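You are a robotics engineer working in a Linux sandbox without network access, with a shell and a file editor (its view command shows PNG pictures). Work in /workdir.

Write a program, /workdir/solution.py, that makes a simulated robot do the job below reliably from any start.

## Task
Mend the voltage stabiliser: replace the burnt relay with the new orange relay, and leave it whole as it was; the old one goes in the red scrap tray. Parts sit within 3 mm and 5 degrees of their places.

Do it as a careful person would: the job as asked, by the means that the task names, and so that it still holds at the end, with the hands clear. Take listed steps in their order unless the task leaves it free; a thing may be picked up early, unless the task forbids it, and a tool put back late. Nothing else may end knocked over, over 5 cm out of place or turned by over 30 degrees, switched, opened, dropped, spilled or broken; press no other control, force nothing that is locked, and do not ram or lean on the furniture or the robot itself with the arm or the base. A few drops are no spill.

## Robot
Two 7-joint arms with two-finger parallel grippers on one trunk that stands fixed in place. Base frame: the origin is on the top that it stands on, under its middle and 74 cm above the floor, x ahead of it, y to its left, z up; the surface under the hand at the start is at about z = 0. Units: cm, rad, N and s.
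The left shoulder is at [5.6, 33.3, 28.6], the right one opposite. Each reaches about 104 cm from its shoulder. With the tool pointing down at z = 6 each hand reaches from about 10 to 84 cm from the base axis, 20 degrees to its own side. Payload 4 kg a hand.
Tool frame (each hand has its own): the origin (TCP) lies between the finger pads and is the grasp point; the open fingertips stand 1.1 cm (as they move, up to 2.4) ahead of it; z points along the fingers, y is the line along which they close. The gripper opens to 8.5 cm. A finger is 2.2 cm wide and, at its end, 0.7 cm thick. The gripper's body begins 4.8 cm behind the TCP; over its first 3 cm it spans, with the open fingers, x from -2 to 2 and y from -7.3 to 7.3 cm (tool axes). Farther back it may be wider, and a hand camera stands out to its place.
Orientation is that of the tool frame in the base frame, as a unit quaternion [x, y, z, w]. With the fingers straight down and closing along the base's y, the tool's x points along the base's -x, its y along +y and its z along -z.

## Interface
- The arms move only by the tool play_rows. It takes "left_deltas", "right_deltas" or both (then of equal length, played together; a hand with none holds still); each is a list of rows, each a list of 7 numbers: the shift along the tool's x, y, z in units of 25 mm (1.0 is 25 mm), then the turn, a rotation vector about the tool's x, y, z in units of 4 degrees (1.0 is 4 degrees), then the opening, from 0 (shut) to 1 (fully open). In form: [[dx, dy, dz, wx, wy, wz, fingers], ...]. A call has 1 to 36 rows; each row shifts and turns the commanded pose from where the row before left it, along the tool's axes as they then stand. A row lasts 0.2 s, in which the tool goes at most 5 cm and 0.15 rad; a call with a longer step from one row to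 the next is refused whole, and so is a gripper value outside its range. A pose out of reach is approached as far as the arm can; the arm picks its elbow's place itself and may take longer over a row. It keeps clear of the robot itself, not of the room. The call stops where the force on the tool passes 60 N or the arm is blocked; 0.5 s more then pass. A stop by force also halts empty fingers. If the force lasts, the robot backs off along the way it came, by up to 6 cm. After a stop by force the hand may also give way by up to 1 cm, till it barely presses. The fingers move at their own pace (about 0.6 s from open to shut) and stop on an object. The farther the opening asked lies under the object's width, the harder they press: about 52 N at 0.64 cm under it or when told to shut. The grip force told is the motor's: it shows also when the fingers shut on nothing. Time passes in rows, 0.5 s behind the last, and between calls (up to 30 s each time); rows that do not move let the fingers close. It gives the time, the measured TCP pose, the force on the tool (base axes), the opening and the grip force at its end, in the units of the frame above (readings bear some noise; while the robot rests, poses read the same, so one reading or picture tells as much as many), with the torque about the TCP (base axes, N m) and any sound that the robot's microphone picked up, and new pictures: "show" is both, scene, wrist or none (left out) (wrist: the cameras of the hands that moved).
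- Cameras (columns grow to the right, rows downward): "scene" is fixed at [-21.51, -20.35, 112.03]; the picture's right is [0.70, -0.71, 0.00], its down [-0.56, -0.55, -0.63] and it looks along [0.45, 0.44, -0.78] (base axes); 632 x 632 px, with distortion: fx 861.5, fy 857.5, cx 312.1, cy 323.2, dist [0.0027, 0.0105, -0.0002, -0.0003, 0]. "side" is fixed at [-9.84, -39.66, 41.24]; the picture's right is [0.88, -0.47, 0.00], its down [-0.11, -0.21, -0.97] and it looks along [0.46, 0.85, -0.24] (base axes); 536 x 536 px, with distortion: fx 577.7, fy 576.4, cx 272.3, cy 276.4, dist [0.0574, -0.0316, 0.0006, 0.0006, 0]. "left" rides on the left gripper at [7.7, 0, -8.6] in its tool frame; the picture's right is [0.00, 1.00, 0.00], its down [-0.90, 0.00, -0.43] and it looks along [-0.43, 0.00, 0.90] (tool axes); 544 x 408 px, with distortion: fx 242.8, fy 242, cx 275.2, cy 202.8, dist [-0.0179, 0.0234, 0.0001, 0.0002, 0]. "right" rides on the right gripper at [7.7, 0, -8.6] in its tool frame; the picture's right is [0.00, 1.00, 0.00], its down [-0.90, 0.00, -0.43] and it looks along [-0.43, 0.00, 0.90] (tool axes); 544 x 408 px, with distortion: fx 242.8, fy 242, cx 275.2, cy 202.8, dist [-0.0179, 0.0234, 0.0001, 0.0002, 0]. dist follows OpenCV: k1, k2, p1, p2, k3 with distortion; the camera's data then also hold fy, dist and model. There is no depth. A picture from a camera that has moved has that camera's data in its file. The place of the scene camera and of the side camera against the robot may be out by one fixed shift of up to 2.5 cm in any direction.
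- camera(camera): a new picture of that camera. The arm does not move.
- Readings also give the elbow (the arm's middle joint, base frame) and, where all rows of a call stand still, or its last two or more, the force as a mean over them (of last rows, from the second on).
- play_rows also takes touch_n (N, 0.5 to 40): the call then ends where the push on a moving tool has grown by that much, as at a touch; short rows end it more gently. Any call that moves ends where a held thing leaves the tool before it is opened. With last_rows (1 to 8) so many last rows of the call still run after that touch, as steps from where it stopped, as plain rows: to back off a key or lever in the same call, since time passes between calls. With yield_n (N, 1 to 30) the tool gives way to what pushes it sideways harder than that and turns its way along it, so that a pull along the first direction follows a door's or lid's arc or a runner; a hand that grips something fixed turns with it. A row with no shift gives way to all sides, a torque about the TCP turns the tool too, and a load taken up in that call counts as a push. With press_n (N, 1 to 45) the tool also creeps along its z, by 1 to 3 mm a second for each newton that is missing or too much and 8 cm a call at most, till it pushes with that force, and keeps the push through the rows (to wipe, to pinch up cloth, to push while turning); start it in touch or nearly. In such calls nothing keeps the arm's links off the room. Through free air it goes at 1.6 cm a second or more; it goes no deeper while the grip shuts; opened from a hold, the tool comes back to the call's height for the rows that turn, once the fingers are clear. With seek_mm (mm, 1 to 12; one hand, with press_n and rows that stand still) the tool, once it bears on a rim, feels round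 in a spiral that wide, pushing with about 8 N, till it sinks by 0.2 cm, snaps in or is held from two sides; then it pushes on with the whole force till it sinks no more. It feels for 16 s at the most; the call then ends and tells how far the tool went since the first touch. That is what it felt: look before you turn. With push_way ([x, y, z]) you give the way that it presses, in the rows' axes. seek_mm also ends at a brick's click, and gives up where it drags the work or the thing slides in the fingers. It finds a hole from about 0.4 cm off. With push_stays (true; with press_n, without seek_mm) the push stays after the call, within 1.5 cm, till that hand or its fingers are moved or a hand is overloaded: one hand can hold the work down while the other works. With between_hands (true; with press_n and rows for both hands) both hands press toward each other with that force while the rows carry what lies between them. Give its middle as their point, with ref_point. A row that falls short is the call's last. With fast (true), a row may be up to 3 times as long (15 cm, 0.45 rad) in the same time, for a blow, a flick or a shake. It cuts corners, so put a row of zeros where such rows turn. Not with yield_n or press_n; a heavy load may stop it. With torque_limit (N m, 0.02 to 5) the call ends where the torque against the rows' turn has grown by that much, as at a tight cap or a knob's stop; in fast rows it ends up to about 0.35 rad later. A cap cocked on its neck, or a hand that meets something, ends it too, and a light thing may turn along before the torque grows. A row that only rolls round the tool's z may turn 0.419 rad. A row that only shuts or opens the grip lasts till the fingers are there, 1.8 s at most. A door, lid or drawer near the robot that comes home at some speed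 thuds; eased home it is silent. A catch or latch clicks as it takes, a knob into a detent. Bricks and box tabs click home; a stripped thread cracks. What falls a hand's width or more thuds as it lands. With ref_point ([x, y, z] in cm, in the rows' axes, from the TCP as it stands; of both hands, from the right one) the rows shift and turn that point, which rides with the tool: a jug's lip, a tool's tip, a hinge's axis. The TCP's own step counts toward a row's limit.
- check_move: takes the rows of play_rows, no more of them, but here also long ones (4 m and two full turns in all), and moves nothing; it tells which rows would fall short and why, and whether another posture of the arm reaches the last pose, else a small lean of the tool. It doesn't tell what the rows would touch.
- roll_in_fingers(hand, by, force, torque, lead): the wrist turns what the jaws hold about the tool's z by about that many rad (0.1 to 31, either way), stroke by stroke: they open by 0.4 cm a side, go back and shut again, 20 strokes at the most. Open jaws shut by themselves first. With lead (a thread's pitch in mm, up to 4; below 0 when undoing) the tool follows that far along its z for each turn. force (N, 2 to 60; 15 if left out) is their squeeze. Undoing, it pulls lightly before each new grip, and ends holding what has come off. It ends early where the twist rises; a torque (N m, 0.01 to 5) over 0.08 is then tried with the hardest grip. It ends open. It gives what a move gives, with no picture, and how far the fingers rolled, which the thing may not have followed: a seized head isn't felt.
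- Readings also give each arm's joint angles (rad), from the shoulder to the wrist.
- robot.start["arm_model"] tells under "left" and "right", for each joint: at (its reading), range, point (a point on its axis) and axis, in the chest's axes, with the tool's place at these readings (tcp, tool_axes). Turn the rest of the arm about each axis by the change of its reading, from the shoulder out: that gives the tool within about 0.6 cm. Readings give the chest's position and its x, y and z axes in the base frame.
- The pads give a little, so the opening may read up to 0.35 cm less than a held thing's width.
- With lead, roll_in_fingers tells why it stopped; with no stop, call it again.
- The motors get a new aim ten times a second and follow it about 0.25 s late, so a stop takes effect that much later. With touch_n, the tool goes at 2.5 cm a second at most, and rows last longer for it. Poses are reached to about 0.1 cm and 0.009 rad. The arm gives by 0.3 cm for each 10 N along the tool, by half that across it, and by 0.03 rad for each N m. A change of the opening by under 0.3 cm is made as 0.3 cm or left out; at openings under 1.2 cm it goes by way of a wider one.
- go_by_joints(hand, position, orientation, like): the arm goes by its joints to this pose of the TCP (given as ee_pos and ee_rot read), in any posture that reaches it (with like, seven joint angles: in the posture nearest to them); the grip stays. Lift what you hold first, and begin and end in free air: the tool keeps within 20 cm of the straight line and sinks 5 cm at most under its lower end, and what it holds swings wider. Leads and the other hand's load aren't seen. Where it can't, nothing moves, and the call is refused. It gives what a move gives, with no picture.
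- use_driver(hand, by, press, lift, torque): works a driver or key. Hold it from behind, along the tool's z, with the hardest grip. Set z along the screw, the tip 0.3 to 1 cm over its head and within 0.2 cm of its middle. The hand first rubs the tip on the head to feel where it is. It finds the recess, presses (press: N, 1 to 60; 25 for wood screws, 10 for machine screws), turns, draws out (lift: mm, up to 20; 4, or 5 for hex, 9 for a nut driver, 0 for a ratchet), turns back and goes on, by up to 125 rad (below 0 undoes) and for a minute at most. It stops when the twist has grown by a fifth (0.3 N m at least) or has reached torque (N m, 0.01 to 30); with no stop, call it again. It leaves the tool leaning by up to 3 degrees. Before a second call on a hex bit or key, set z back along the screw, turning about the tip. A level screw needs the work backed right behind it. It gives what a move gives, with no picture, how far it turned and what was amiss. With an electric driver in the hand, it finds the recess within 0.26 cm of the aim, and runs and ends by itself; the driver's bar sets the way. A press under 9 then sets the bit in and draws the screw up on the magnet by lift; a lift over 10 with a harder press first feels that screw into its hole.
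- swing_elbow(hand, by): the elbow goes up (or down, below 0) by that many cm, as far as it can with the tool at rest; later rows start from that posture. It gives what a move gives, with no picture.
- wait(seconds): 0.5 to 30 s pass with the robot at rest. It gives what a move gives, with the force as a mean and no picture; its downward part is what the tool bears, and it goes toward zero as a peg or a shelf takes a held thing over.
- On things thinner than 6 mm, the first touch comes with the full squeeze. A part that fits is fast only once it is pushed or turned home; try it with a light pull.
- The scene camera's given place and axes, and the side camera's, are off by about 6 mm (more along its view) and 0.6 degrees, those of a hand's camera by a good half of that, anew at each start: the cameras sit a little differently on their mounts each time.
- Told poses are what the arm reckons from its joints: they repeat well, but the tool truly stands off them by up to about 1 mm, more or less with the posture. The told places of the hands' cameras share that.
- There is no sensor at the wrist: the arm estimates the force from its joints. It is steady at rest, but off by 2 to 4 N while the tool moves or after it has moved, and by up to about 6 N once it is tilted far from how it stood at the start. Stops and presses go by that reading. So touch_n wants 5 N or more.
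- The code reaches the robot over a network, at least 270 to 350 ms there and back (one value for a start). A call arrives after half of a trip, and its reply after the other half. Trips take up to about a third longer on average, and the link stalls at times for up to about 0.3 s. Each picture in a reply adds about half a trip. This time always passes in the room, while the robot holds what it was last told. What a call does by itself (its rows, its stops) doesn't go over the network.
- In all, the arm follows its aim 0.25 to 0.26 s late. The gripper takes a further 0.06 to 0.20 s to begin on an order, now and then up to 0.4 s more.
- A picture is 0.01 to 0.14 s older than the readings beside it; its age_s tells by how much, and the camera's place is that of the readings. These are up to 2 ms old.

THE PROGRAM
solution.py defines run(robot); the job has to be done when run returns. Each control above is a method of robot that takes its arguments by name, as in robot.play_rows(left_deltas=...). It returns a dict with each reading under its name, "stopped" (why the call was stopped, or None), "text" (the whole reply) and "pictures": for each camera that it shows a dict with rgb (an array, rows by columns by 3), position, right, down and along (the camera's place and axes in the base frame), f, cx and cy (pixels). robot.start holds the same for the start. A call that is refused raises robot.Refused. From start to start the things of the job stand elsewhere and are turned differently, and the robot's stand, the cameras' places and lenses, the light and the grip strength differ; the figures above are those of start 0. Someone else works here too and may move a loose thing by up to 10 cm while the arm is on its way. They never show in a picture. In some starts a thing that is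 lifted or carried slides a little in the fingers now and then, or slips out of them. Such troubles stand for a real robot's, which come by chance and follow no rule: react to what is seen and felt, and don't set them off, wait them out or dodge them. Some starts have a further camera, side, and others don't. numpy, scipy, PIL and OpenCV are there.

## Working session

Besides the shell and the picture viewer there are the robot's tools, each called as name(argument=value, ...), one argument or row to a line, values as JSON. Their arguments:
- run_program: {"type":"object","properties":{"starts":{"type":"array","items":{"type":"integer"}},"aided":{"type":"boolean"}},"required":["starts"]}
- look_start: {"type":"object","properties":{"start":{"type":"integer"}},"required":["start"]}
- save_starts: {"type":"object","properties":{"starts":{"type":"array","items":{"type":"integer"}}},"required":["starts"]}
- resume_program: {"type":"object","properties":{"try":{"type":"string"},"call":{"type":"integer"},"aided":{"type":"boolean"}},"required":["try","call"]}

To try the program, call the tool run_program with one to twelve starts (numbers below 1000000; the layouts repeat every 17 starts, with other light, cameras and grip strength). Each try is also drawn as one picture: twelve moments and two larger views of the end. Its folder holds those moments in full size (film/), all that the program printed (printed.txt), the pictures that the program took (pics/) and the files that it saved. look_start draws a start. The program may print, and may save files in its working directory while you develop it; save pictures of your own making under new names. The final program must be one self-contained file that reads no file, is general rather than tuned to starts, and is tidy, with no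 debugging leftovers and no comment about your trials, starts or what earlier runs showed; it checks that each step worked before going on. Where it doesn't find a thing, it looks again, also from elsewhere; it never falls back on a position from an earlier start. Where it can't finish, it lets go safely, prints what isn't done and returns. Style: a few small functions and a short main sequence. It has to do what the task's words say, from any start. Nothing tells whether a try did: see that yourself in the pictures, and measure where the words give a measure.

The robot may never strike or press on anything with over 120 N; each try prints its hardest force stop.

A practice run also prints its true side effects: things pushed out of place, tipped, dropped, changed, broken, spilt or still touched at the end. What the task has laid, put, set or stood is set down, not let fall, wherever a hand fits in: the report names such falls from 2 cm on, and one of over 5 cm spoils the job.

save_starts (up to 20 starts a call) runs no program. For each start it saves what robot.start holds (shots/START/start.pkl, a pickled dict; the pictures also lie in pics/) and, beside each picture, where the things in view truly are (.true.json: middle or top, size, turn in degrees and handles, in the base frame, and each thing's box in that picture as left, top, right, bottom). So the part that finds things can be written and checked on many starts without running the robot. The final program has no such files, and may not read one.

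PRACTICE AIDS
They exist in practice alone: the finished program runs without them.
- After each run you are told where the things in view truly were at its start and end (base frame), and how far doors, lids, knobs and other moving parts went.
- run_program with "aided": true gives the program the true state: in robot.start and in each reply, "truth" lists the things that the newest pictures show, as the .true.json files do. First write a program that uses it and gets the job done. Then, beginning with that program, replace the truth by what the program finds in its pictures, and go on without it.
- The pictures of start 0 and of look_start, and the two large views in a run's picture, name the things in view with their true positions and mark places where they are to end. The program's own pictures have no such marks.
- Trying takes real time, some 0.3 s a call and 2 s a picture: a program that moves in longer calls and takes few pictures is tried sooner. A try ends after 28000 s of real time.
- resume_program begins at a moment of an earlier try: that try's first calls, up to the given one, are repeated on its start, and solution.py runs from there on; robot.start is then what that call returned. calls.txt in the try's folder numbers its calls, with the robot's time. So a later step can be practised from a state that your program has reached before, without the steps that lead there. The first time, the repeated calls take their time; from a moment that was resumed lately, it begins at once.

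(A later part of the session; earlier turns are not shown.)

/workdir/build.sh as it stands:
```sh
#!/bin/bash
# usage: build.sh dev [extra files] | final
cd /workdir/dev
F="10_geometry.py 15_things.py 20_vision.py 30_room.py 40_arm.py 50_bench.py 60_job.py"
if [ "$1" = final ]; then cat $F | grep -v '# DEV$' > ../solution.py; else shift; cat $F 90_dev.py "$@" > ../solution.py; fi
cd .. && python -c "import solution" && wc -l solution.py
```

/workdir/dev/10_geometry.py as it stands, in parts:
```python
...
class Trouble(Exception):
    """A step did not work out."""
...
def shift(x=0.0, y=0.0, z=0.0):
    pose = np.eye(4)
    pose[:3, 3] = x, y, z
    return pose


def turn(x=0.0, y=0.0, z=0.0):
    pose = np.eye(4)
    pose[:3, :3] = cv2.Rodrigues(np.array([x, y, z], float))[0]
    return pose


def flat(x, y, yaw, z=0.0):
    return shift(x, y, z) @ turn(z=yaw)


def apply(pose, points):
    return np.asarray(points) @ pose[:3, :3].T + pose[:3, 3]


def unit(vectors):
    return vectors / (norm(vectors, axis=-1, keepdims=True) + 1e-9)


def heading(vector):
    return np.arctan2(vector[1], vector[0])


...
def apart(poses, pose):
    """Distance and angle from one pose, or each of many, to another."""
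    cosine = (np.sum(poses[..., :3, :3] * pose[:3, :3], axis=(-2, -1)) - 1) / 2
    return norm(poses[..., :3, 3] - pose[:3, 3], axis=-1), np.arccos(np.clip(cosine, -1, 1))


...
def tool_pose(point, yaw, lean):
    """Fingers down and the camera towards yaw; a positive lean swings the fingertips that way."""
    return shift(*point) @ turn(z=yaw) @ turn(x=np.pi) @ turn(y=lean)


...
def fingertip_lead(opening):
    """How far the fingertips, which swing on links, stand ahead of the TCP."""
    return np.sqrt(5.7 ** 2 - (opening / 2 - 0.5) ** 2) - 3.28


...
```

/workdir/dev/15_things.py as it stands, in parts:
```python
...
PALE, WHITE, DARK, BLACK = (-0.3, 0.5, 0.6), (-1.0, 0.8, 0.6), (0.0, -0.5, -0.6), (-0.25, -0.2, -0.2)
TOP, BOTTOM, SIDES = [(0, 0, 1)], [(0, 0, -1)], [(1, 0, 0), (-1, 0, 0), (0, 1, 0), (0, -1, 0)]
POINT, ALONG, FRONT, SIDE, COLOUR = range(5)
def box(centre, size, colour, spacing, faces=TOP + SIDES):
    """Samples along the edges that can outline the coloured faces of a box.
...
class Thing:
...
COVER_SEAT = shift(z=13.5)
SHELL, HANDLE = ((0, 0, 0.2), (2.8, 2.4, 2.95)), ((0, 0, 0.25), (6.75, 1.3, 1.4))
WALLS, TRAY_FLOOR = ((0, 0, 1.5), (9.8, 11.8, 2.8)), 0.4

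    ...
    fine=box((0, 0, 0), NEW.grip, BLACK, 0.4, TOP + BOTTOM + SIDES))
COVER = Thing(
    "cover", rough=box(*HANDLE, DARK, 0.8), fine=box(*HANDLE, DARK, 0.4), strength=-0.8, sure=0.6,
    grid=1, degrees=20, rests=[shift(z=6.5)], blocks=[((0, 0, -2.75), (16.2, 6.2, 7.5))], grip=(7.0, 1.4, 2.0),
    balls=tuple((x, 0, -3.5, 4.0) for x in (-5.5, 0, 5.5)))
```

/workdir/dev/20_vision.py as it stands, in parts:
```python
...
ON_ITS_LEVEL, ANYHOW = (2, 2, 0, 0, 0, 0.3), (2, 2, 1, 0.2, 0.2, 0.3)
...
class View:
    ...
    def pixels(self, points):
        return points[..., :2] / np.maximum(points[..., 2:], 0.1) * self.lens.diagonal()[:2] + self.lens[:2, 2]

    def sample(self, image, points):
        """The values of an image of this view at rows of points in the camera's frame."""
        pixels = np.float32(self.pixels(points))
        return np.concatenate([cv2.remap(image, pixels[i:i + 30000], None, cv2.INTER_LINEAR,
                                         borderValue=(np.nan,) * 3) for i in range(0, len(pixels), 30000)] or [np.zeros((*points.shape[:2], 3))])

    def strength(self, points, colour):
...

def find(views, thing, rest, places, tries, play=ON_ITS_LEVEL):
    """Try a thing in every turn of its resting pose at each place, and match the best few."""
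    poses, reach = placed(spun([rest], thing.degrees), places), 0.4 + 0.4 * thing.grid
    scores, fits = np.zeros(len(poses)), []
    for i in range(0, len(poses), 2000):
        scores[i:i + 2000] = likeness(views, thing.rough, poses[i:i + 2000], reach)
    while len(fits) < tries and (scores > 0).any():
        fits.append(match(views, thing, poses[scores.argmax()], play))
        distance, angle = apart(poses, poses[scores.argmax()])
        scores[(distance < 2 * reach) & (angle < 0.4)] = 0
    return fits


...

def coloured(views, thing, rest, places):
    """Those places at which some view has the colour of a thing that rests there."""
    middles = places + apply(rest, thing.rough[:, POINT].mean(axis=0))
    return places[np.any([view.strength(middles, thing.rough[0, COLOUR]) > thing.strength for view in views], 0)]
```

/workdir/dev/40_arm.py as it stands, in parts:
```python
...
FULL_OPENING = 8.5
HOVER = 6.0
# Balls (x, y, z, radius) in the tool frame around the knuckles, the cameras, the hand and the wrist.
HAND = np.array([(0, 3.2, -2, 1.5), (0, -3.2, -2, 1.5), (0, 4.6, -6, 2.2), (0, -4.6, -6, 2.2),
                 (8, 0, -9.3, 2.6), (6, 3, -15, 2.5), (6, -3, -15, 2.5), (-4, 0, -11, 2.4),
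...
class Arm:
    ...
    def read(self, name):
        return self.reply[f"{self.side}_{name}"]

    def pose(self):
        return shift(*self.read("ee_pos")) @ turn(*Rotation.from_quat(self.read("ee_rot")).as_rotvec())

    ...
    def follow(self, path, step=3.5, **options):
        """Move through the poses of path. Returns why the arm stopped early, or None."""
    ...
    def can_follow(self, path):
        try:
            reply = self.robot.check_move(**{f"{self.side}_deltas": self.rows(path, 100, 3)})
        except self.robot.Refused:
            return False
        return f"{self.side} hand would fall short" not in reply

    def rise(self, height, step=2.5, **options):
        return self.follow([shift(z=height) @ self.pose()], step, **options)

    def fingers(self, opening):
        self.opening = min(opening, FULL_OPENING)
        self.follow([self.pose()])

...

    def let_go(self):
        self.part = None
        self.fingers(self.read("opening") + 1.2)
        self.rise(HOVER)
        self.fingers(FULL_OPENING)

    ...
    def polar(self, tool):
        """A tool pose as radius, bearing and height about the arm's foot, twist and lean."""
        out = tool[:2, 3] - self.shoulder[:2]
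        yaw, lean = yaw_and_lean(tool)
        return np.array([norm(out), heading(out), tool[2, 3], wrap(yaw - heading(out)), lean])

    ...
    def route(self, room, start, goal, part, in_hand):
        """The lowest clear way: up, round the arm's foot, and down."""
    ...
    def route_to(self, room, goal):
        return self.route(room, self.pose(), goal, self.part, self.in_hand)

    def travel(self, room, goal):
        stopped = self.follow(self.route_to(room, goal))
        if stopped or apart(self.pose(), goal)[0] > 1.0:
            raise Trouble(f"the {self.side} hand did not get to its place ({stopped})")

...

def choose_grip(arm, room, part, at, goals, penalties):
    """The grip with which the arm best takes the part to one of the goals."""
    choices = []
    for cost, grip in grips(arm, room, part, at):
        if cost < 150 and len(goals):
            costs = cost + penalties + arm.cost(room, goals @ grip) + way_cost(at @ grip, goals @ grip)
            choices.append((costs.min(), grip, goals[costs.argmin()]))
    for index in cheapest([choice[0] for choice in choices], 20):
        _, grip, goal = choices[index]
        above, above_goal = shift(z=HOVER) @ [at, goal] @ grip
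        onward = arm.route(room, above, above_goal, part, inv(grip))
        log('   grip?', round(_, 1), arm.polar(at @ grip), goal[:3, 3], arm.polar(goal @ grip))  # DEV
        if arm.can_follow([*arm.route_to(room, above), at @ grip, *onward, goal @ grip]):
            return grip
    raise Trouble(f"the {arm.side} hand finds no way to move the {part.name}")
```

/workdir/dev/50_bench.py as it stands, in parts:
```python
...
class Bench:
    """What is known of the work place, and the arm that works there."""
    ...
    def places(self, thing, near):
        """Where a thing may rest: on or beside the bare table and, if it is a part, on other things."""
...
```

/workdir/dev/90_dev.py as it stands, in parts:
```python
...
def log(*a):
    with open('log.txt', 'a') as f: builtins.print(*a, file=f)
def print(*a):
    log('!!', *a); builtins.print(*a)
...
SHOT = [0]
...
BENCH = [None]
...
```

resume_program(
  try="022_start21",
  call=95,
)

```text
start 21: the program ran to its end; ended at 240 s after 3 calls; force stops 0; side effects: stab burnt is still touched; picture: runs/023_start21/film.png
truly, at the start (base frame, cm): voltage stabiliser middle [19.0, 20.6, 3.9], turned -94.0 degrees; orange relay middle [19.3, 25.6, 9.1], turned 86.0 degrees; orange relay middle [18.6, 15.7, 9.1], turned 86.0 degrees; orange relay middle [30.9, 13.6, 1.2], turned -143.0 degrees; clear cover middle [19.0, 20.6, 10.8], turned -94.0 degrees; burnt relay middle [19.0, 20.6, 9.1], turned 86.0 degrees; red scrap tray top [35.5, 25.5, 0.4], turned 59.0 degrees; orange pack cover middle [46.3, -15.5, 6.6], turned -90.0 degrees; relay block middle [26.8, 4.0, 0.8], turned -90.0 degrees; leaflet middle [59.4, 23.2, 13.3], turned -80.0 degrees; cell holder middle [36.3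, -15.5, 0.9], turned -90.0 degrees; yellow banana plug middle [40.7, 58.2, 0.6], turned 90.0 degrees; red scrap tray middle [35.5, 25.5, 1.5], turned -121.0 degrees; cell holder middle [26.8, -15.5, 0.9], turned -90.0 degrees; yellow banana plug middle [40.7, 63.4, 0.6], turned 90.0 degrees; yellow banana lead middle [28.4, 60.8, 0.3]
truly, at the end (base frame, cm): voltage stabiliser middle [19.0, 20.6, 3.9], turned -94.0 degrees; orange relay middle [19.3, 25.6, 9.1], turned 86.0 degrees; orange relay middle [18.6, 15.7, 9.1], turned 86.0 degrees; orange relay middle [39.9, 7.9, 2.2], turned 150.0 degrees; clear cover middle [34.2, 40.0, 3.8], turned 180.0 degrees; burnt relay middle [35.6, 25.5, 8.6], turned 89.0 degrees; red scrap tray top [35.5, 25.5, 0.4], turned 59.0 degrees; red scrap tray middle [35.5, 25.5, 1.5], turned -121.0 degrees; leaflet middle [59.4, 23.2, 13.3], turned -80.0 degrees; relay block middle [26.8, 4.0, 0.8], turned -90.0 degrees; teal cell middle [31.6, -45.8, 3.8], turned -60.0 degrees; teal cell middle [27.0, -45.8, 3.8], turned 160.0 degrees; teal cell middle [31.6, -50.0, 3.8], turned 80.0 degrees; teal cell middle [27.0, -50.0, 3.8], turned 90.0 degrees; yellow banana plug middle [40.7, 58.2, 0.6], turned 90.0 degrees; teal cell middle [31.6, -54.2, 3.8], turned 10.0 degrees
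[2.691, -0.862, 1.695, 2.173, 1.012, 1.363, 0.047] [30.61 -0.26 12.96 -1.33 -0.26]
[array([30.61, -0.26, 12.96, -1.33, -0.26]), array([30.67, -0.39, 12.62, -1.2 , -0.26]), array([30.73, -0.51, 12.27, -1.08, -0.26]), array([30.79, -0.63, 11.93, -0.95, -0.26]), array([30.85, -0.75, 11.59, -0.83, -0.26]), array([30.91, -0.88, 11.25, -0.7 , -0.26]), array([30.97, -1.  , 10.9 , -0.58, -0.26]), array([31.03, -1.12, 10.56, -0.45, -0.26]), array([31.09, -1.24, 10.22, -0.33, -0.26]), array([31.09, -1.24, 10.22, -0.33, -0.26]), array([31.09, -1.24,  4.22, -0.33, -0.26])]
left hand would fall short: row 5, 6, 7, 8, 9, 10, 11 (row 5: joint 1 at its end (1 is at the shoulder); short by 3.5 cm and 0.0 rad; another posture of the arm reaches the last pose)
[array([30.61, -0.26, 12.96, -1.33, -0.26]), array([30.9 , -0.39, 12.62, -1.23, -0.26]), array([31.19, -0.51, 12.27, -1.14, -0.26]), array([31.48, -0.64, 11.93, -1.04, -0.26]), array([31.77, -0.76, 11.59, -0.95, -0.26]), array([32.07, -0.89, 11.25, -0.85, -0.26]), array([32.36, -1.02, 10.9 , -0.76, -0.26]), array([32.65, -1.14, 10.56, -0.66, -0.26]), array([32.94, -1.27, 10.22, -0.57, -0.26]), array([32.94, -1.27, 10.22, -0.57, -0.26]), array([32.94, -1.27,  4.22, -0.57, -0.26])]
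left hand would fall short: row 4, 5, 6, 7, 8, 9, 10, 11 (row 4: joint 1 at its end (1 is at the shoulder); short by 0.3 cm and 0.0 rad; another posture of the arm reaches the last pose)
[array([30.61, -0.26, 12.96, -1.33, -0.26]), array([30.84, -0.4 , 12.62, -1.13, -0.26]), array([31.07, -0.53, 12.27, -0.93, -0.26]), array([31.29, -0.66, 11.93, -0.73, -0.26]), array([31.52, -0.79, 11.59, -0.53, -0.26]), array([31.75, -0.92, 11.25, -0.33, -0.26]), array([31.98, -1.05, 10.9 , -0.13, -0.26]), array([32.21, -1.18, 10.56,  0.07, -0.26]), array([32.43, -1.31, 10.22,  0.27, -0.26]), array([32.43, -1.31, 10.22,  0.27, -0.26]), array([32.43, -1.31,  4.22,  0.27, -0.26])]
left hand would fall short: row 5, 6, 7, 8, 9, 10, 11 (row 5: joint 1 at its end (1 is at the shoulder); short by 4.1 cm and 0.07 rad; another posture of the arm reaches the last pose)
```

```bash
cd /workdir && python - <<'E'
import pickle,numpy as np
np.set_printoptions(precision=3,suppress=True)
s=pickle.load(open('shots/5/start.pkl','rb'))
for side in ('left','right'):
  m=s['arm_model'][side]
  for k,v in m.items(): print(k,np.array(v).tolist())
E
cat dev/kin0.py; grep -l "joint" runs/*/printed.txt runs/*/log.txt 2>/dev/null | head; head -c 1500 runs/014_start21/log.txt
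```

```text
at [0.01518, 0.19495, 0.45256, 1.60692, -0.08674, 1.35961, -2.69339]
range [[-3.05433, 3.05433], [-2.19911, 2.19911], [-3.05433, 3.05433], [0.03491, 2.53073], [-3.05433, 3.05433], [-2.04204, 2.04204], [-3.05433, 3.05433]]
point [[6.0, 33.0, -12.83], [6.01, 33.54, 0.0], [10.09, 34.11, 20.64], [14.43, 33.47, 41.23], [33.07, 41.73, 36.81], [42.41, 46.2, 34.59], [42.42, 46.18, 17.84]]
axis [[0.0, 0.0, -1.0], [0.0152, 0.9999, 0.0], [0.1937, -0.003, 0.9811], [-0.4153, 0.9058, 0.0847], [0.8813, 0.4236, -0.2095], [-0.4332, 0.9013, 0.0001], [0.0001, 0.0001, -1.0]]
slides [False, False, False, False, False, False, False]
tcp [42.42, 46.19, 3.64]
tool_axes [[-1.0, 0.0002, -0.0001], [0.0001, 1.0, 0.0001], [0.0001, 0.0001, -1.0]]
at [0.90303, 0.48485, -0.00209, 0.86952, 0.00157, 1.78565, 2.23629]
range [[-3.05433, 3.05433], [-2.19911, 2.19911], [-3.05433, 3.05433], [0.03491, 2.53073], [-3.05433, 3.05433], [-2.04204, 2.04204], [-3.05433, 3.05433]]
point [[6.0, -33.0, -12.83], [6.42, -33.33, 0.0], [12.99, -26.03, 18.62], [18.56, -17.94, 37.23], [30.64, -1.54, 41.71], [37.02, 6.61, 43.98], [37.03, 6.63, 27.24]]
axis [[0.0, 0.0, 1.0], [-0.7852, 0.6193, 0.0], [-0.2886, -0.3659, -0.8848], [-0.7864, 0.6178, 0.001], [-0.6035, -0.7679, -0.2148], [-0.7862, 0.618, -0.0004], [-0.0014, -0.001, 1.0]]
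slides [False, False, False, False, False, False, False]
tcp [37.05, 6.65, 13.03]
tool_axes [[-1.0, 0.0008, -0.0014], [0.0008, 1.0, 0.0011], [0.0014, 0.001, -1.0]]
def Rz(a): return Rot.from_euler('z',a).as_matrix()
def Ry(a): return Rot.from_euler('y',a).as_matrix()
def tool(yaw,lean=0): return Rz(np.radians(yaw))@np.diag([1.,-1,-1])@Ry(np.radians(lean))
class Kin:
    def __init__(s,start,h):
        m=start['arm_model'][h]; P=np.array(m['point'])
        s.S=np.r_[P[0,:2],P[1,2]]+start['chest position']
        s.L=[np.linalg.norm(P[3]-P[1]),np.linalg.norm(P[5]-P[3]),np.linalg.norm(m['tcp']-P[5])]
        k=m['axis'][0][2]; s.sign=np.array([k,1,-k,1,-k,1,-k])
    def fk(s,q):
        a=np.array(q)*s.sign
        U=Rz(a[0])@Ry(a[1]);F=U@Rz(a[2])@Ry(a[3]);H=F@Rz(a[4])@Ry(a[5])@Rz(a[6]+np.pi)
        return s.S+U[:,2]*s.L[0]+F[:,2]*s.L[1]+H[:,2]*s.L[2],H
    def ik(s,p,R):
        u,f,h=s.L; d=p-h*R[:,2]-s.S; D=np.linalg.norm(d)
        bend=np.arccos(np.clip((D*D-u*u-f*f)/(2*u*f),-1,1))
        az=np.arctan2(d[1],d[0]); el=np.arccos(d[2]/D)-np.arctan2(f*np.sin(bend),u+f*np.cos(bend))
        a,b,c=Rot.from_matrix((Rz(az)@Ry(el+bend)).T@R@Rz(np.pi)).as_euler('ZYZ')
        w=lambda x:(x+np.pi)%(2*np.pi)-np.pi
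        return [np.array([az,el,0,bend,*x])*s.sign for x in ((a,b,c),(w(a+np.pi),-b,w(c+np.pi)))]
runs/002_start0/printed.txt
runs/013_start0/printed.txt
runs/023_start21/printed.txt
runs/023_start21/log.txt
moved none
grip cover True 3.7 1.4 [18.16 -0.77 15.22 -0.87 -0.17] [14.   -6.3   8.17] [40.1  -1.37  8.17 -0.2  -0.17]
down None [1.012, 0.066, 0.061, 2.419, 0.15, 0.801, 0.576]
grip 1.4 52.7 [1.3, 0.1, 0.4]
pull None pop [-1.2, -0.7, -0.9] [ 0.07  0.03 -0.  ]
   moved clear cover [14.0, -6.0, 9.6] -90.0 0
slid [0.05 0.01 0.  ] 0.1
set True [0.01 0.1  0.07] [1.36, 0.634, -0.044, 1.798, 0.072, 0.887, 0.124] [11.69, 8.8, 62.5]
   moved clear cover [14.0, -5.9, 3.8] -90.0 0
grip burnt relay True 4.6 2.4 [18.25 -0.78 11.17 -0.86 -0.26] [35.49 25.07  4.62] [30.54 -0.26  4.62 -1.33 -0.26]
down None [1.061, 0.253, 0.04, 2.438, 0.227, 0.679, 0.424]
grip 2.41 52.7 [-2.3, -0.5, 1.5]
pull None pop [0.2, -1.1, -2.0] [ 0.02  0.03 -0.03]
   moved burnt relay [35.5, 25.5, 8.5] 89.0 0
slid [ 0.02 -0.05 -0.01] 0.2
set True [ 0.06 -0.06  0.  ] [0.679, 0.574, 0.248, 2.229, 0.225, 0.476, 0.923] [24.2, 18.99, 63.8]
   moved burnt relay [35.5, 25.4, 2.6] 89.0 0
grip new relay True 17.0 2.8 [31.8  -0.66  2.89 -0.26 -0.44] [35.65 11.4   2.89] [36.69 -0.63  2.89 -1.46 -0.44]
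down None [0.913, 0.785, 0.262, 1.878, -0.108, 0.925, 0.319]
grip 0.0 41.9 [0.3, -0.5, 1.0]
pull None None [-0.1, -0.8, -2.4] [-0.03  0.02  0.02]
TROUBLE the new relay is not in the fingers
   moved orange relay [36.9, 7.9, 1.2] -143.0 90
```

```bash
cd /workdir && cat >> dev/90_dev.py <<'E'
_run0 = run
def run(robot):
    play = robot.play_rows
    def play_rows(**k):
        r = play(**k); arm = BENCH[0].arm; old = arm.reply; arm.reply = r
        with open('joints.txt', 'a') as o: builtins.print(r['time'], SHOT[0], arm.polar(arm.pose()), np.array(arm.read('joint angles')), r.get('heard') or '', r['stopped'] or '', file=o)
        arm.reply = old
        return r
    robot.play_rows = play_rows
    _run0(robot)
E
./build.sh dev; sed -n 1,12p runs/022_start21/log.txt
```

```text
1002 solution.py
== look_around stabiliser t 0.0 cpu 1
   guess #3 stabiliser 0.58 [19.1  20.61  0.  ] err [0.1  0.01 0.  ] yaw -179.5 tilt 0/0
   mount [0.22 0.18 0.33] [ 0.04 -0.15  0.03]
inspect #5 stabiliser 0.85 [18.99 20.62  0.  ] err [-0.01  0.02  0.  ] yaw -179.8 tilt 0/0
   guess #5 scrap tray 0.92 [35.48 25.54  0.  ] err [-0.02  0.04  0.  ] yaw 179.9 tilt 0/0
inspect #7 scrap tray 0.97 [35.54 25.48  0.  ] err [ 0.04 -0.02  0.  ] yaw 0.2 tilt 0/0
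   guess #7 new relay 0.82 [30.55 13.98  1.2 ] err [-0.09  0.04  0.  ] yaw 0.8 tilt 90/90
inspect #9 new relay 0.9 [30.59 13.98  1.2 ] err [-0.05  0.04  0.  ] yaw 0.6 tilt 90/90
== stand_up new relay t 89.4 cpu 31
   grip? 28.9 [31.36 -0.66  2.82 -0.25 -0.17] [40.  10.   1.2] [40.96 -0.59  2.82  1.9  -0.17]
check #10 new relay 0.87 [30.64 14.07  1.2 ] err [-0.    0.12  0.  ] yaw 0.4 tilt 90/90
confirm #11 new relay 0.69 [30.64 14.07  1.2 ] err [-0.    0.12  0.  ] yaw 0.4 tilt 90/90
```

run_program(
  starts=[21],
  aided=true,
)

```text
start 21: the program ran to its end; ended at 347 s after 312 calls; force stops 0; side effects: stab burnt is still touched; picture: runs/024_start21/film.png
truly, at the start (base frame, cm): voltage stabiliser middle [19.0, 20.6, 3.9], turned -94.0 degrees; orange relay middle [19.3, 25.6, 9.1], turned 86.0 degrees; orange relay middle [18.6, 15.7, 9.1], turned 86.0 degrees; orange relay middle [30.9, 13.6, 1.2], turned -143.0 degrees; clear cover middle [19.0, 20.6, 10.8], turned -94.0 degrees; burnt relay middle [19.0, 20.6, 9.1], turned 86.0 degrees; red scrap tray top [35.5, 25.5, 0.4], turned 59.0 degrees; orange pack cover middle [46.3, -15.5, 6.6], turned -90.0 degrees; relay block middle [26.8, 4.0, 0.8], turned -90.0 degrees; leaflet middle [59.4, 23.2, 13.3], turned -80.0 degrees; cell holder middle [36.3, -15.5, 0.9], turned -90.0 degrees; yellow banana plug middle [40.7, 58.2, 0.6], turned 90.0 degrees; red scrap tray middle [35.5, 25.5, 1.5], turned -121.0 degrees; cell holder middle [26.8, -15.5, 0.9], turned -90.0 degrees; yellow banana plug middle [40.7, 63.4, 0.6], turned 90.0 degrees; yellow banana lead middle [28.4, 60.8, 0.3]
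truly, at the end (base frame, cm): voltage stabiliser middle [19.0, 20.6, 3.9], turned -94.0 degrees; orange relay middle [19.3, 25.6, 9.1], turned 86.0 degrees; orange relay middle [18.6, 15.7, 9.1], turned 86.0 degrees; orange relay middle [40.0, 8.0, 2.2], turned 150.0 degrees; clear cover middle [34.1, 40.0, 3.8], turned 180.0 degrees; burnt relay middle [35.5, 25.5, 47.5], turned 89.0 degrees; red scrap tray top [35.5, 25.5, 0.4], turned 59.0 degrees; teal cell middle [31.6, -45.8, 3.8], turned -60.0 degrees; teal cell middle [27.0, -45.8, 3.8], turned 160.0 degrees; teal cell middle [31.6, -50.0, 3.8], turned 80.0 degrees; teal cell middle [27.0, -50.0, 3.8], turned 90.0 degrees; teal cell middle [31.6, -54.2, 3.8], turned 10.0 degrees; blue spacer middle [37.3, -32.5, 1.5], turned 90.0 degrees; cell block middle [29.3, -50.0, 1.2], turned -90.0 degrees; fuse block middle [39.8, -38.7, 0.7], turned -90.0 degrees; green contact board middle [41.0, -50.0, 2.1], turned -90.0 degrees
Trouble: something is under the burnt relay.
Trouble: the left hand finds no way to its place.
Trouble: the left hand finds no way to its place.
Trouble: the left hand finds no way to its place.
Trouble: the left hand finds no way to its place.
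Trouble: the left hand finds no way to its place.
Trouble: the left hand finds no way to its place.
Trouble: the left hand finds no way to its place.
Not done: scrap the burnt relay.
Not done: fit the new relay.
Not done: fit the cover.
```

```bash
cd /workdir && awk '{k=$4 $5 $6} k!=p {print} {p=k}' runs/024_start21/joints.txt | cut -c1-120 | head -50
```

```text
5.1 0 [28.   -0.3  37.93  2.28 -0.  ] [ 0.17 -0.1   0.42  1.71  0.04  1.52  2.22]  
11.3 0 [28.04  0.79 38.03 -0.    0.2 ] [-0.11 -0.28  0.47  1.85  0.17  1.35 -0.22]  
14.8 1 [27.96  0.08 37.96  0.    0.2 ] [ 0.15 -0.24  0.17  1.84  0.06  1.33 -0.08]  
18.4 2 [27.94 -0.7  37.94 -0.    0.2 ] [ 0.45 -0.23 -0.17  1.84 -0.06  1.33  0.08]  
22.1 3 [27.97 -1.4  38.03 -0.    0.2 ] [ 0.77 -0.25 -0.44  1.82 -0.15  1.35  0.21]  
49.9 4 [21.21 -0.57 22.04  0.85 -0.25] [ 0.23  0.04 -0.12  2.16 -0.16  1.15 -0.56]  
57.2 5 [19.52 -0.78 22.42 -1.23 -0.1 ] [ 0.55 -0.13 -0.32  2.27  0.06  1.04  1.11]  
65.5 6 [31.57 -0.14 16.62  1.19 -0.26] [ 0.08  0.31  0.2   2.04 -0.32  0.97 -0.74]  
72.7 7 [31.52 -0.36 16.68 -1.19 -0.26] [ 0.34  0.33 -0.28  2.03  0.35  0.99  0.71]  
81.4 8 [31.55 -0.67 12.95  1.31 -0.1 ] [ 0.64  0.31  0.08  2.17 -0.18  0.69 -1.06]  
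88.7 9 [31.41 -0.65 12.82 -1.31 -0.1 ] [ 0.37  0.36 -0.48  2.15  0.39  0.74  0.84]  
100.4 10 [31.36 -0.66  8.66 -0.25 -0.18] [ 0.54  0.51 -0.21  2.08  0.19  0.76  0.04]  
102.7 11 [31.37 -0.66  8.68 -0.25 -0.18] [ 0.54  0.51 -0.21  2.08  0.19  0.76  0.04]  
105.9 11 [31.28 -0.66  2.86 -0.27 -0.17] [ 0.57  0.64 -0.16  2.13  0.24  0.56 -0.  ]  
107.9 12 [31.29 -0.66  2.87 -0.27 -0.17] [ 0.59  0.64 -0.15  2.13  0.25  0.56 -0.01]  
110.6 12 [31.35 -0.66  5.03 -0.27 -0.17] [ 0.57  0.58 -0.17  2.12  0.23  0.63  0.  ]  
111.8 12 [31.31 -0.66  8.94 -0.27 -0.17] [ 0.55  0.49 -0.2   2.09  0.2   0.75  0.04]  
118.6 12 [40.93 -0.59  8.67  1.9  -0.18] [ 0.62  0.54  0.23  2.   -0.5   0.65 -1.32]  
121.2 12 [40.93 -0.59  4.36  1.9  -0.18] [ 0.58  0.63  0.18  2.02 -0.56  0.54 -1.25]  
124.7 12 [40.99 -0.59  2.89  1.89 -0.18] [ 0.56  0.67  0.15  2.03 -0.59  0.5  -1.23]  stopped in row 13 (left hand): the
127.4 12 [40.94 -0.59  8.94  1.9  -0.17] [ 0.63  0.53  0.24  2.   -0.5   0.66 -1.33]  
129.1 12 [40.93 -0.59  8.88  1.9  -0.18] [ 0.63  0.54  0.24  1.99 -0.5   0.66 -1.33]  
145.9 13 [41.37 -0.61  8.81 -1.22 -0.7 ] [ 0.84  0.87 -0.25  1.59  0.69  1.34  0.4 ]  
148.2 14 [41.38 -0.61  8.79 -1.22 -0.7 ] [ 0.83  0.87 -0.25  1.59  0.68  1.34  0.4 ]  
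151.4 14 [41.34 -0.62  2.79 -1.22 -0.69] [ 0.85  0.98 -0.23  1.6   0.72  1.24  0.34]  
153.5 15 [41.33 -0.61  2.8  -1.22 -0.69] [ 0.84  0.97 -0.23  1.6   0.72  1.24  0.34]  
156.1 15 [41.37 -0.61  4.99 -1.22 -0.69] [ 0.84  0.93 -0.23  1.6   0.7   1.27  0.36]  
157.4 15 [41.32 -0.61  8.85 -1.22 -0.69] [ 0.83  0.86 -0.25  1.59  0.68  1.33  0.41]  
165.8 15 [42.43 -0.67  9.56  1.72  0.87] [ 1.66  1.09  0.92  1.63 -0.    1.09 -1.97]  
168.5 15 [42.41 -0.67  5.23  1.71  0.88] [ 1.65  1.17  0.89  1.63 -0.04  1.03 -2.01]  
172.3 15 [42.44 -0.67  3.62  1.72  0.88] [ 1.64  1.2   0.87  1.62 -0.06  1.02 -2.02]  stopped in row 15 (left hand): the
175.1 15 [42.44 -0.67  9.62  1.72  0.87] [ 1.66  1.09  0.93  1.63 -0.    1.09 -1.98]  
176.6 15 [42.43 -0.67  9.6   1.72  0.88] [ 1.66  1.09  0.93  1.63 -0.    1.09 -1.98]  
182.9 16 [18.06 -0.77 21.44  2.27  0.09] [ 2.05 -0.31  0.93  2.34  0.32  1.1  -2.81]  
185.3 17 [18.08 -0.77 21.43  2.27  0.09] [ 2.05 -0.31  0.94  2.34  0.32  1.1  -2.81]  
188.6 17 [18.01 -0.77 15.3   2.28  0.09] [ 2.01 -0.05  1.13  2.49  0.15  0.74 -2.5 ]  
193.3 18 [18.03 -0.77 17.46  2.28  0.08] [ 2.02 -0.17  1.04  2.44  0.26  0.87 -2.68]  
194.6 18 [17.99 -0.77 21.3   2.28  0.08] [ 1.98 -0.29  0.89  2.35  0.3   1.08 -2.79]  
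200.1 18 [28.75  0.24 14.16 -0.24  0.09] [ 1.94 -1.24  1.14  2.35  1.12  1.59 -1.23]  
202.7 18 [28.72  0.25  9.91 -0.25  0.09] [ 1.96 -1.32  1.25  2.42  1.25  1.56 -1.28]  
206.3 18 [28.76  0.25  8.33 -0.25  0.09] [ 1.97 -1.35  1.29  2.44  1.3   1.55 -1.29]  stopped in row 13 (left hand): the
209.3 18 [28.77  0.25 14.36 -0.25  0.09] [ 1.93 -1.23  1.14  2.34  1.12  1.59 -1.22]  
211.2 18 [28.72  0.25 14.37 -0.25  0.09] [ 1.93 -1.23  1.14  2.34  1.11  1.59 -1.22]  
216.1 19 [18.13 -0.77 19.84 -0.   -0.1 ] [ 2.71 -0.9   1.04  2.35  0.65  1.44 -1.26]  
220.2 20 [18.29 -0.78 17.11 -0.85 -0.26] [ 3.06 -0.92  1.26  2.36  0.74  1.52 -0.64]  
222.5 21 [18.3  -0.78 17.1  -0.86 -0.26] [ 3.06 -0.92  1.25  2.36  0.74  1.52 -0.64]  
224.9 21 [18.07 -0.78 13.47 -0.85 -0.26] [ 3.06 -0.61  1.65  2.43  0.74  1.11 -0.34]  
229.8 22 [18.1  -0.78 15.66 -0.85 -0.26] [ 2.98 -0.58  1.54  2.39  0.67  1.17 -0.28] pop 
231.0 22 [18.05 -0.78 19.47 -0.85 -0.26] [ 2.84 -0.54  1.37  2.32  0.56  1.29 -0.2 ]  
234.7 22 [30.64 -0.26 10.56 -1.32 -0.26] [ 2.74 -0.86  1.8   2.2   1.06  1.28  0.02]  
```

```bash
cd /workdir && grep -E " (165.8|200.1) s" runs/024_start21/calls.txt; cat > dev/x_t.py <<'E'


def run(robot):
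    b = Bench(robot); arm = b.idle_arm
    print(arm.read('joint angles'), arm.polar(arm.pose()), arm.read('elbow'))
    for by in (20, 20):
        try:
            arm.reply = robot.swing_elbow(hand='left', by=by)
            print(arm.reply['text'][:300], arm.reply['stopped'], arm.read('joint angles'), arm.polar(arm.pose()), arm.read('elbow'), arm.read('opening'))
        except Exception as e: print('refused', e)
E
./build.sh dev x_t.py
```

```text
55 165.8 s play_rows
72 200.1 s play_rows
1012 solution.py
```

resume_program(
  try="024_start21",
  call=55,
)

```text
start 21: the program ran to its end; ended at 170 s after 2 calls; force stops 0; side effects: stab relay is still touched; picture: runs/025_start21/film.png
truly, at the start (base frame, cm): voltage stabiliser middle [19.0, 20.6, 3.9], turned -94.0 degrees; orange relay middle [19.3, 25.6, 9.1], turned 86.0 degrees; orange relay middle [18.6, 15.7, 9.1], turned 86.0 degrees; orange relay middle [30.9, 13.6, 1.2], turned -143.0 degrees; clear cover middle [19.0, 20.6, 10.8], turned -94.0 degrees; burnt relay middle [19.0, 20.6, 9.1], turned 86.0 degrees; red scrap tray top [35.5, 25.5, 0.4], turned 59.0 degrees; orange pack cover middle [46.3, -15.5, 6.6], turned -90.0 degrees; relay block middle [26.8, 4.0, 0.8], turned -90.0 degrees; leaflet middle [59.4, 23.2, 13.3], turned -80.0 degrees; cell holder middle [36.3, -15.5, 0.9], turned -90.0 degrees; yellow banana plug middle [40.7, 58.2, 0.6], turned 90.0 degrees; red scrap tray middle [35.5, 25.5, 1.5], turned -121.0 degrees; cell holder middle [26.8, -15.5, 0.9], turned -90.0 degrees; yellow banana plug middle [40.7, 63.4, 0.6], turned 90.0 degrees; yellow banana lead middle [28.4, 60.8, 0.3]
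truly, at the end (base frame, cm): voltage stabiliser middle [19.0, 20.6, 3.9], turned -94.0 degrees; orange relay middle [19.3, 25.6, 9.1], turned 86.0 degrees; orange relay middle [18.6, 15.7, 9.1], turned 86.0 degrees; orange relay middle [40.0, 8.0, 8.1], turned 150.0 degrees; clear cover middle [19.0, 20.6, 10.8], turned -94.0 degrees; burnt relay middle [19.0, 20.6, 9.1], turned 86.0 degrees; red scrap tray top [35.5, 25.5, 0.4], turned 59.0 degrees; relay block middle [26.8, 4.0, 0.8], turned -90.0 degrees; red scrap tray middle [35.5, 25.5, 1.5], turned -121.0 degrees; orange pack cover middle [46.3, -15.5, 6.6], turned -90.0 degrees; cell holder middle [36.3, -15.5, 0.9], turned -90.0 degrees; leaflet middle [59.4, 23.2, 13.3], turned -80.0 degrees; cell holder middle [26.8, -15.5, 0.9], turned -90.0 degrees; teal cell middle [31.6, -45.8, 3.8], turned -60.0 degrees; teal cell middle [27.0, -45.8, 3.8], turned 160.0 degrees; blue spacer middle [37.3, -27.5, 1.5], turned 90.0 degrees
[1.658, 1.087, 0.922, 1.63, -0.003, 1.093, -1.965] [42.41 -0.67  9.57  1.72  0.87] [3.49, -4.41, 47.71]
time: 168.2
left_ee_pos: [39.19, 6.56, 9.62]
left_ee_rot: [0.787, 0.451, 0.364, -0.212]
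left_ft_force: [-1.6, 0.1, -1.8]
left_moment: [0.05, -0.2, -0.39]
left_opening: 2.8
left_finger_force: 52.7
left_joint angles: [1.297, 0.904, 0.257, 1.614, 0.541, 1.216, -2.468]
left_elbow: [15.49, 1.18, 54.51]
l None [1.297, 0.904, 0.257, 1.614, 0.541, 1.216, -2.468] [42.43 -0.67  9.62  1.72  0.87] [15.49, 1.18, 54.51] 2.8
time: 169.4
left_ee_pos: [39.19, 6.58, 9.6]
left_ee_rot: [0.787, 0.451, 0.364, -0.213]
left_ft_force: [-1.5, 0.1, -1.8]
left_moment: [0.07, -0.2, -0.38]
left_opening: 2.8
left_finger_force: 53.1
left_joint angles: [1.299, 0.906, 0.258, 1.614, 0.541, 1.216, -2.468]
left_elbow: [15.51, 1.22, 54.4]
lef None [1.299, 0.906, 0.258, 1.614, 0.541, 1.216, -2.468] [42.42 -0.67  9.6   1.72  0.87] [15.51, 1.22, 54.4] 2.8
```

```bash
cd /workdir && grep -h orange runs/0{19,2}*/log.txt | grep -v relay; cp -r dev old/dev2; python - <<'E'
import re
def sub(f, a, b):
    s=open('dev/'+f).read(); assert s.count(a)==1,(f,a,s.count(a)); open('dev/'+f,'w').write(s.replace(a,b))
def between(f, a, b, new):
    s=open('dev/'+f).read(); i=s.index(a); j=s.index(b,i) if b else len(s); open('dev/'+f,'w').write(s[:i]+new+s[j:])
# things
sub('15_things.py','''SHELL, HANDLE = ((0, 0, 0.2), (2.8, 2.4, 2.95)), ((0, 0, 0.25), (6.75, 1.3, 1.4))
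''','''SHELL = ((0, 0, 0.2), (2.8, 2.4, 2.95))
HANDLE, HOOD = ((0, 0, 0.25), (6.75, 1.3, 1.4)), ((0, 0, -3.75), (16.2, 6.2, 5.5))
''')
between('15_things.py','COVER = Thing(',None,'''COVER = Thing(
    "cover", rough=np.vstack([box(*HANDLE, DARK, 0.8), box(*HOOD, DARK, 4.0, TOP + BOTTOM + SIDES)]),
    fine=np.vstack([box(*HANDLE, DARK, 0.4), box(*HOOD, DARK, 2.0, TOP + BOTTOM + SIDES)]),
    strength=-0.88, sure=0.5, grid=1, degrees=20, rests=[shift(z=6.5), shift(z=3.1) @ turn(x=np.pi / 2)],
    blocks=[((0, 0, -2.75), (16.2, 6.2, 7.5))], grip=(7.0, 1.4, 2.0),
    balls=tuple((x, 0, -3.5, 4.0) for x in (-5.5, 0, 5.5)))


''')
# vision
sub('20_vision.py','''        pixels = np.float32(self.pixels(points))
        return np.concatenate([cv2.remap(image, pixels[i:i + 30000], None, cv2.INTER_LINEAR,
                                         borderValue=(np.nan,) * 3) for i in range(0, len(pixels), 30000)] or [np.zeros((*points.shape[:2], 3))])
''','''        pixels, values = np.float32(self.pixels(points)), np.zeros(points.shape[:2] + image.shape[2:], "f")
        for rows in (slice(i, i + 30000) for i in range(0, len(pixels), 30000)):
            values[rows] = cv2.remap(image, pixels[rows], None, cv2.INTER_LINEAR, borderValue=(np.nan,) * 3)
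        return values
''')
between('20_vision.py','def find(','    scores, fits = np.zeros','''def find(views, thing, poses, tries, play=ON_ITS_LEVEL):
    """Try a thing at each of the poses, and match it from the best few."""
    reach = 0.4 + 0.4 * thing.grid
''')
between('20_vision.py','def coloured(',None,'''def coloured(views, thing, rest, places):
    """Those places at which some view has the main colour of a thing that rests there."""
    colour = thing.rough[0, COLOUR]
    middle = thing.rough[(thing.rough[:, COLOUR] == colour).all(axis=1), POINT].mean(axis=0)
    return places[np.any([view.strength(places + apply(rest, middle), colour) > thing.strength
                          for view in views], axis=0)]


''')
# arm
sub('40_arm.py','''    def let_go(self):
        self.part = None
        self.fingers(self.read("opening") + 1.2)
        self.rise(HOVER)
''','''    def back_off(self):
        self.rise(np.clip(30 - self.pose()[2, 3], 0, HOVER), 1.5)

    def let_go(self):
        self.part = None
        self.fingers(self.read("opening") + 1.2)
        self.back_off()
''')
between('40_arm.py','    def travel(self','def choose_grip','''    def raise_elbow(self):
        """Bring the elbow back up if it has drifted to a side."""
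        span = apply(self.pose(), (0, 0, -self.links[2])) - self.shoulder
        if abs((self.read("elbow") - self.shoulder) @ unit(np.cross([0, 0, 1], span))) > 10:
            self.reply = self.robot.swing_elbow(hand=self.side, by=20)

    def travel(self, room, goal):
        stopped = self.follow(self.route_to(room, goal))
        if stopped or apart(self.pose(), goal)[0] > 1.0:
            raise Trouble(f"the {self.side} hand did not get to its place ({stopped})")
        self.raise_elbow()

    def travel_to_best(self, room, tools, penalties, above=0.0):
        """Travel to, or above, the cheapest of the tool poses that is in reach, and give its index."""
        for index in cheapest(tools, penalties + self.cost(room, tools) + way_cost(self.pose(), tools)):
            goal = shift(z=above) @ tools[index]
            if self.can_follow([*self.route_to(room, goal), tools[index]]):
                self.travel(room, goal)
                return index
        raise Trouble(f"the {self.side} hand finds no way to its place")


def way_cost(start, tools):
    distance, angle = apart(tools, start)
    return 0.04 * distance + 0.3 * angle


def cheapest(tools, costs):
    """Indices of tool poses to try in turn; those like one that was tried move back in the queue."""
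    for _ in range(30):
        if not np.less(costs, UNFIT).any():
            return
        index = np.argmin(costs)
        yield index
        distance, angle = apart(tools, tools[index])
        costs = costs + 4.0 * (distance < 10) * (angle < 1.0)
        costs[index] = UNFIT


def grips(arm, room, part, at):
    """The ways to pinch a part between two of its side faces: (cost, tool pose in the part's frame)."""
    for axis, side, lean in product((0, 1), (1, -1), np.radians(np.arange(-60, 61, 5))):
        across, width = side * at[:3, axis], part.grip[axis]
        if abs(across[2]) > 0.75:
            continue
        middle = flat(*at[:2, 3], heading(across), at[2, 3]) @ turn(y=-np.arcsin(across[2]))
        tips = inv(at) @ middle @ tool_pose((0, 0, 0), np.pi / 2, lean) @ shift(z=1.2)
        for up in (at[2, :3], np.array(TOP[0])):  # the tips stay above its underside and above its foot
            spare = up @ tips[:3, 3] - 1.1 * abs(up @ tips[:3, 0]) + np.abs(up) @ part.grip / 2
            tips = shift(*up * max(0.3 - spare, 0)) @ tips
        if part is not COVER or tips[2, 2] < -0.6:
            grip = tips @ shift(z=-fingertip_lead(width))
            yield arm.cost(room, (at @ grip)[None])[0] + 4 * lean ** 2 + width, grip


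''')
between('40_arm.py','    choices = []\n    for cost, grip in grips',None,'''    costs, tools, ends = [], [], []
    for cost, grip in grips(arm, room, part, at):
        if cost < UNFIT and len(goals):
            totals = cost + penalties + arm.cost(room, goals @ grip) + way_cost(at @ grip, goals @ grip)
            costs.append(totals.min())
            tools.append(at @ grip)
            ends.append(goals[totals.argmin()] @ grip)
    for index in cheapest(np.array(tools), costs):
        tool, end = tools[index], ends[index]
        onward = arm.route(room, *shift(z=HOVER) @ [tool, end], part, inv(tool) @ at)
        log('   grip?', round(costs[index], 1), arm.polar(tool), end[:3, 3], arm.polar(end))  # DEV
        if arm.can_follow([*arm.route_to(room, shift(z=HOVER) @ tool), tool, *onward, end]):
            return inv(at) @ tool
    raise Trouble(f"the {arm.side} hand finds no way to move the {part.name}")


''')
sub('40_arm.py','HOVER = 6.0\n','HOVER = 6.0\nUNFIT = 150.0  # the cost from which on a tool pose is not used\n')
E
```

```text
   orange [-0.37 -4.56 -4.77] mount [-0.38 -0.05 -0.18] [-0.08 -0.11 -0.23]
   orange [-0.08 -0.39  0.06]
   orange [ 0.3  -0.36  0.03]
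   orange [ 0.44 -0.21  0.14]
   orange [ 0.1  -0.26  0.06]
   orange [ 0.43 -0.26  0.18]
   orange [ 0.32 -0.34  0.03]
   orange [ 0.44 -0.21  0.14]
```

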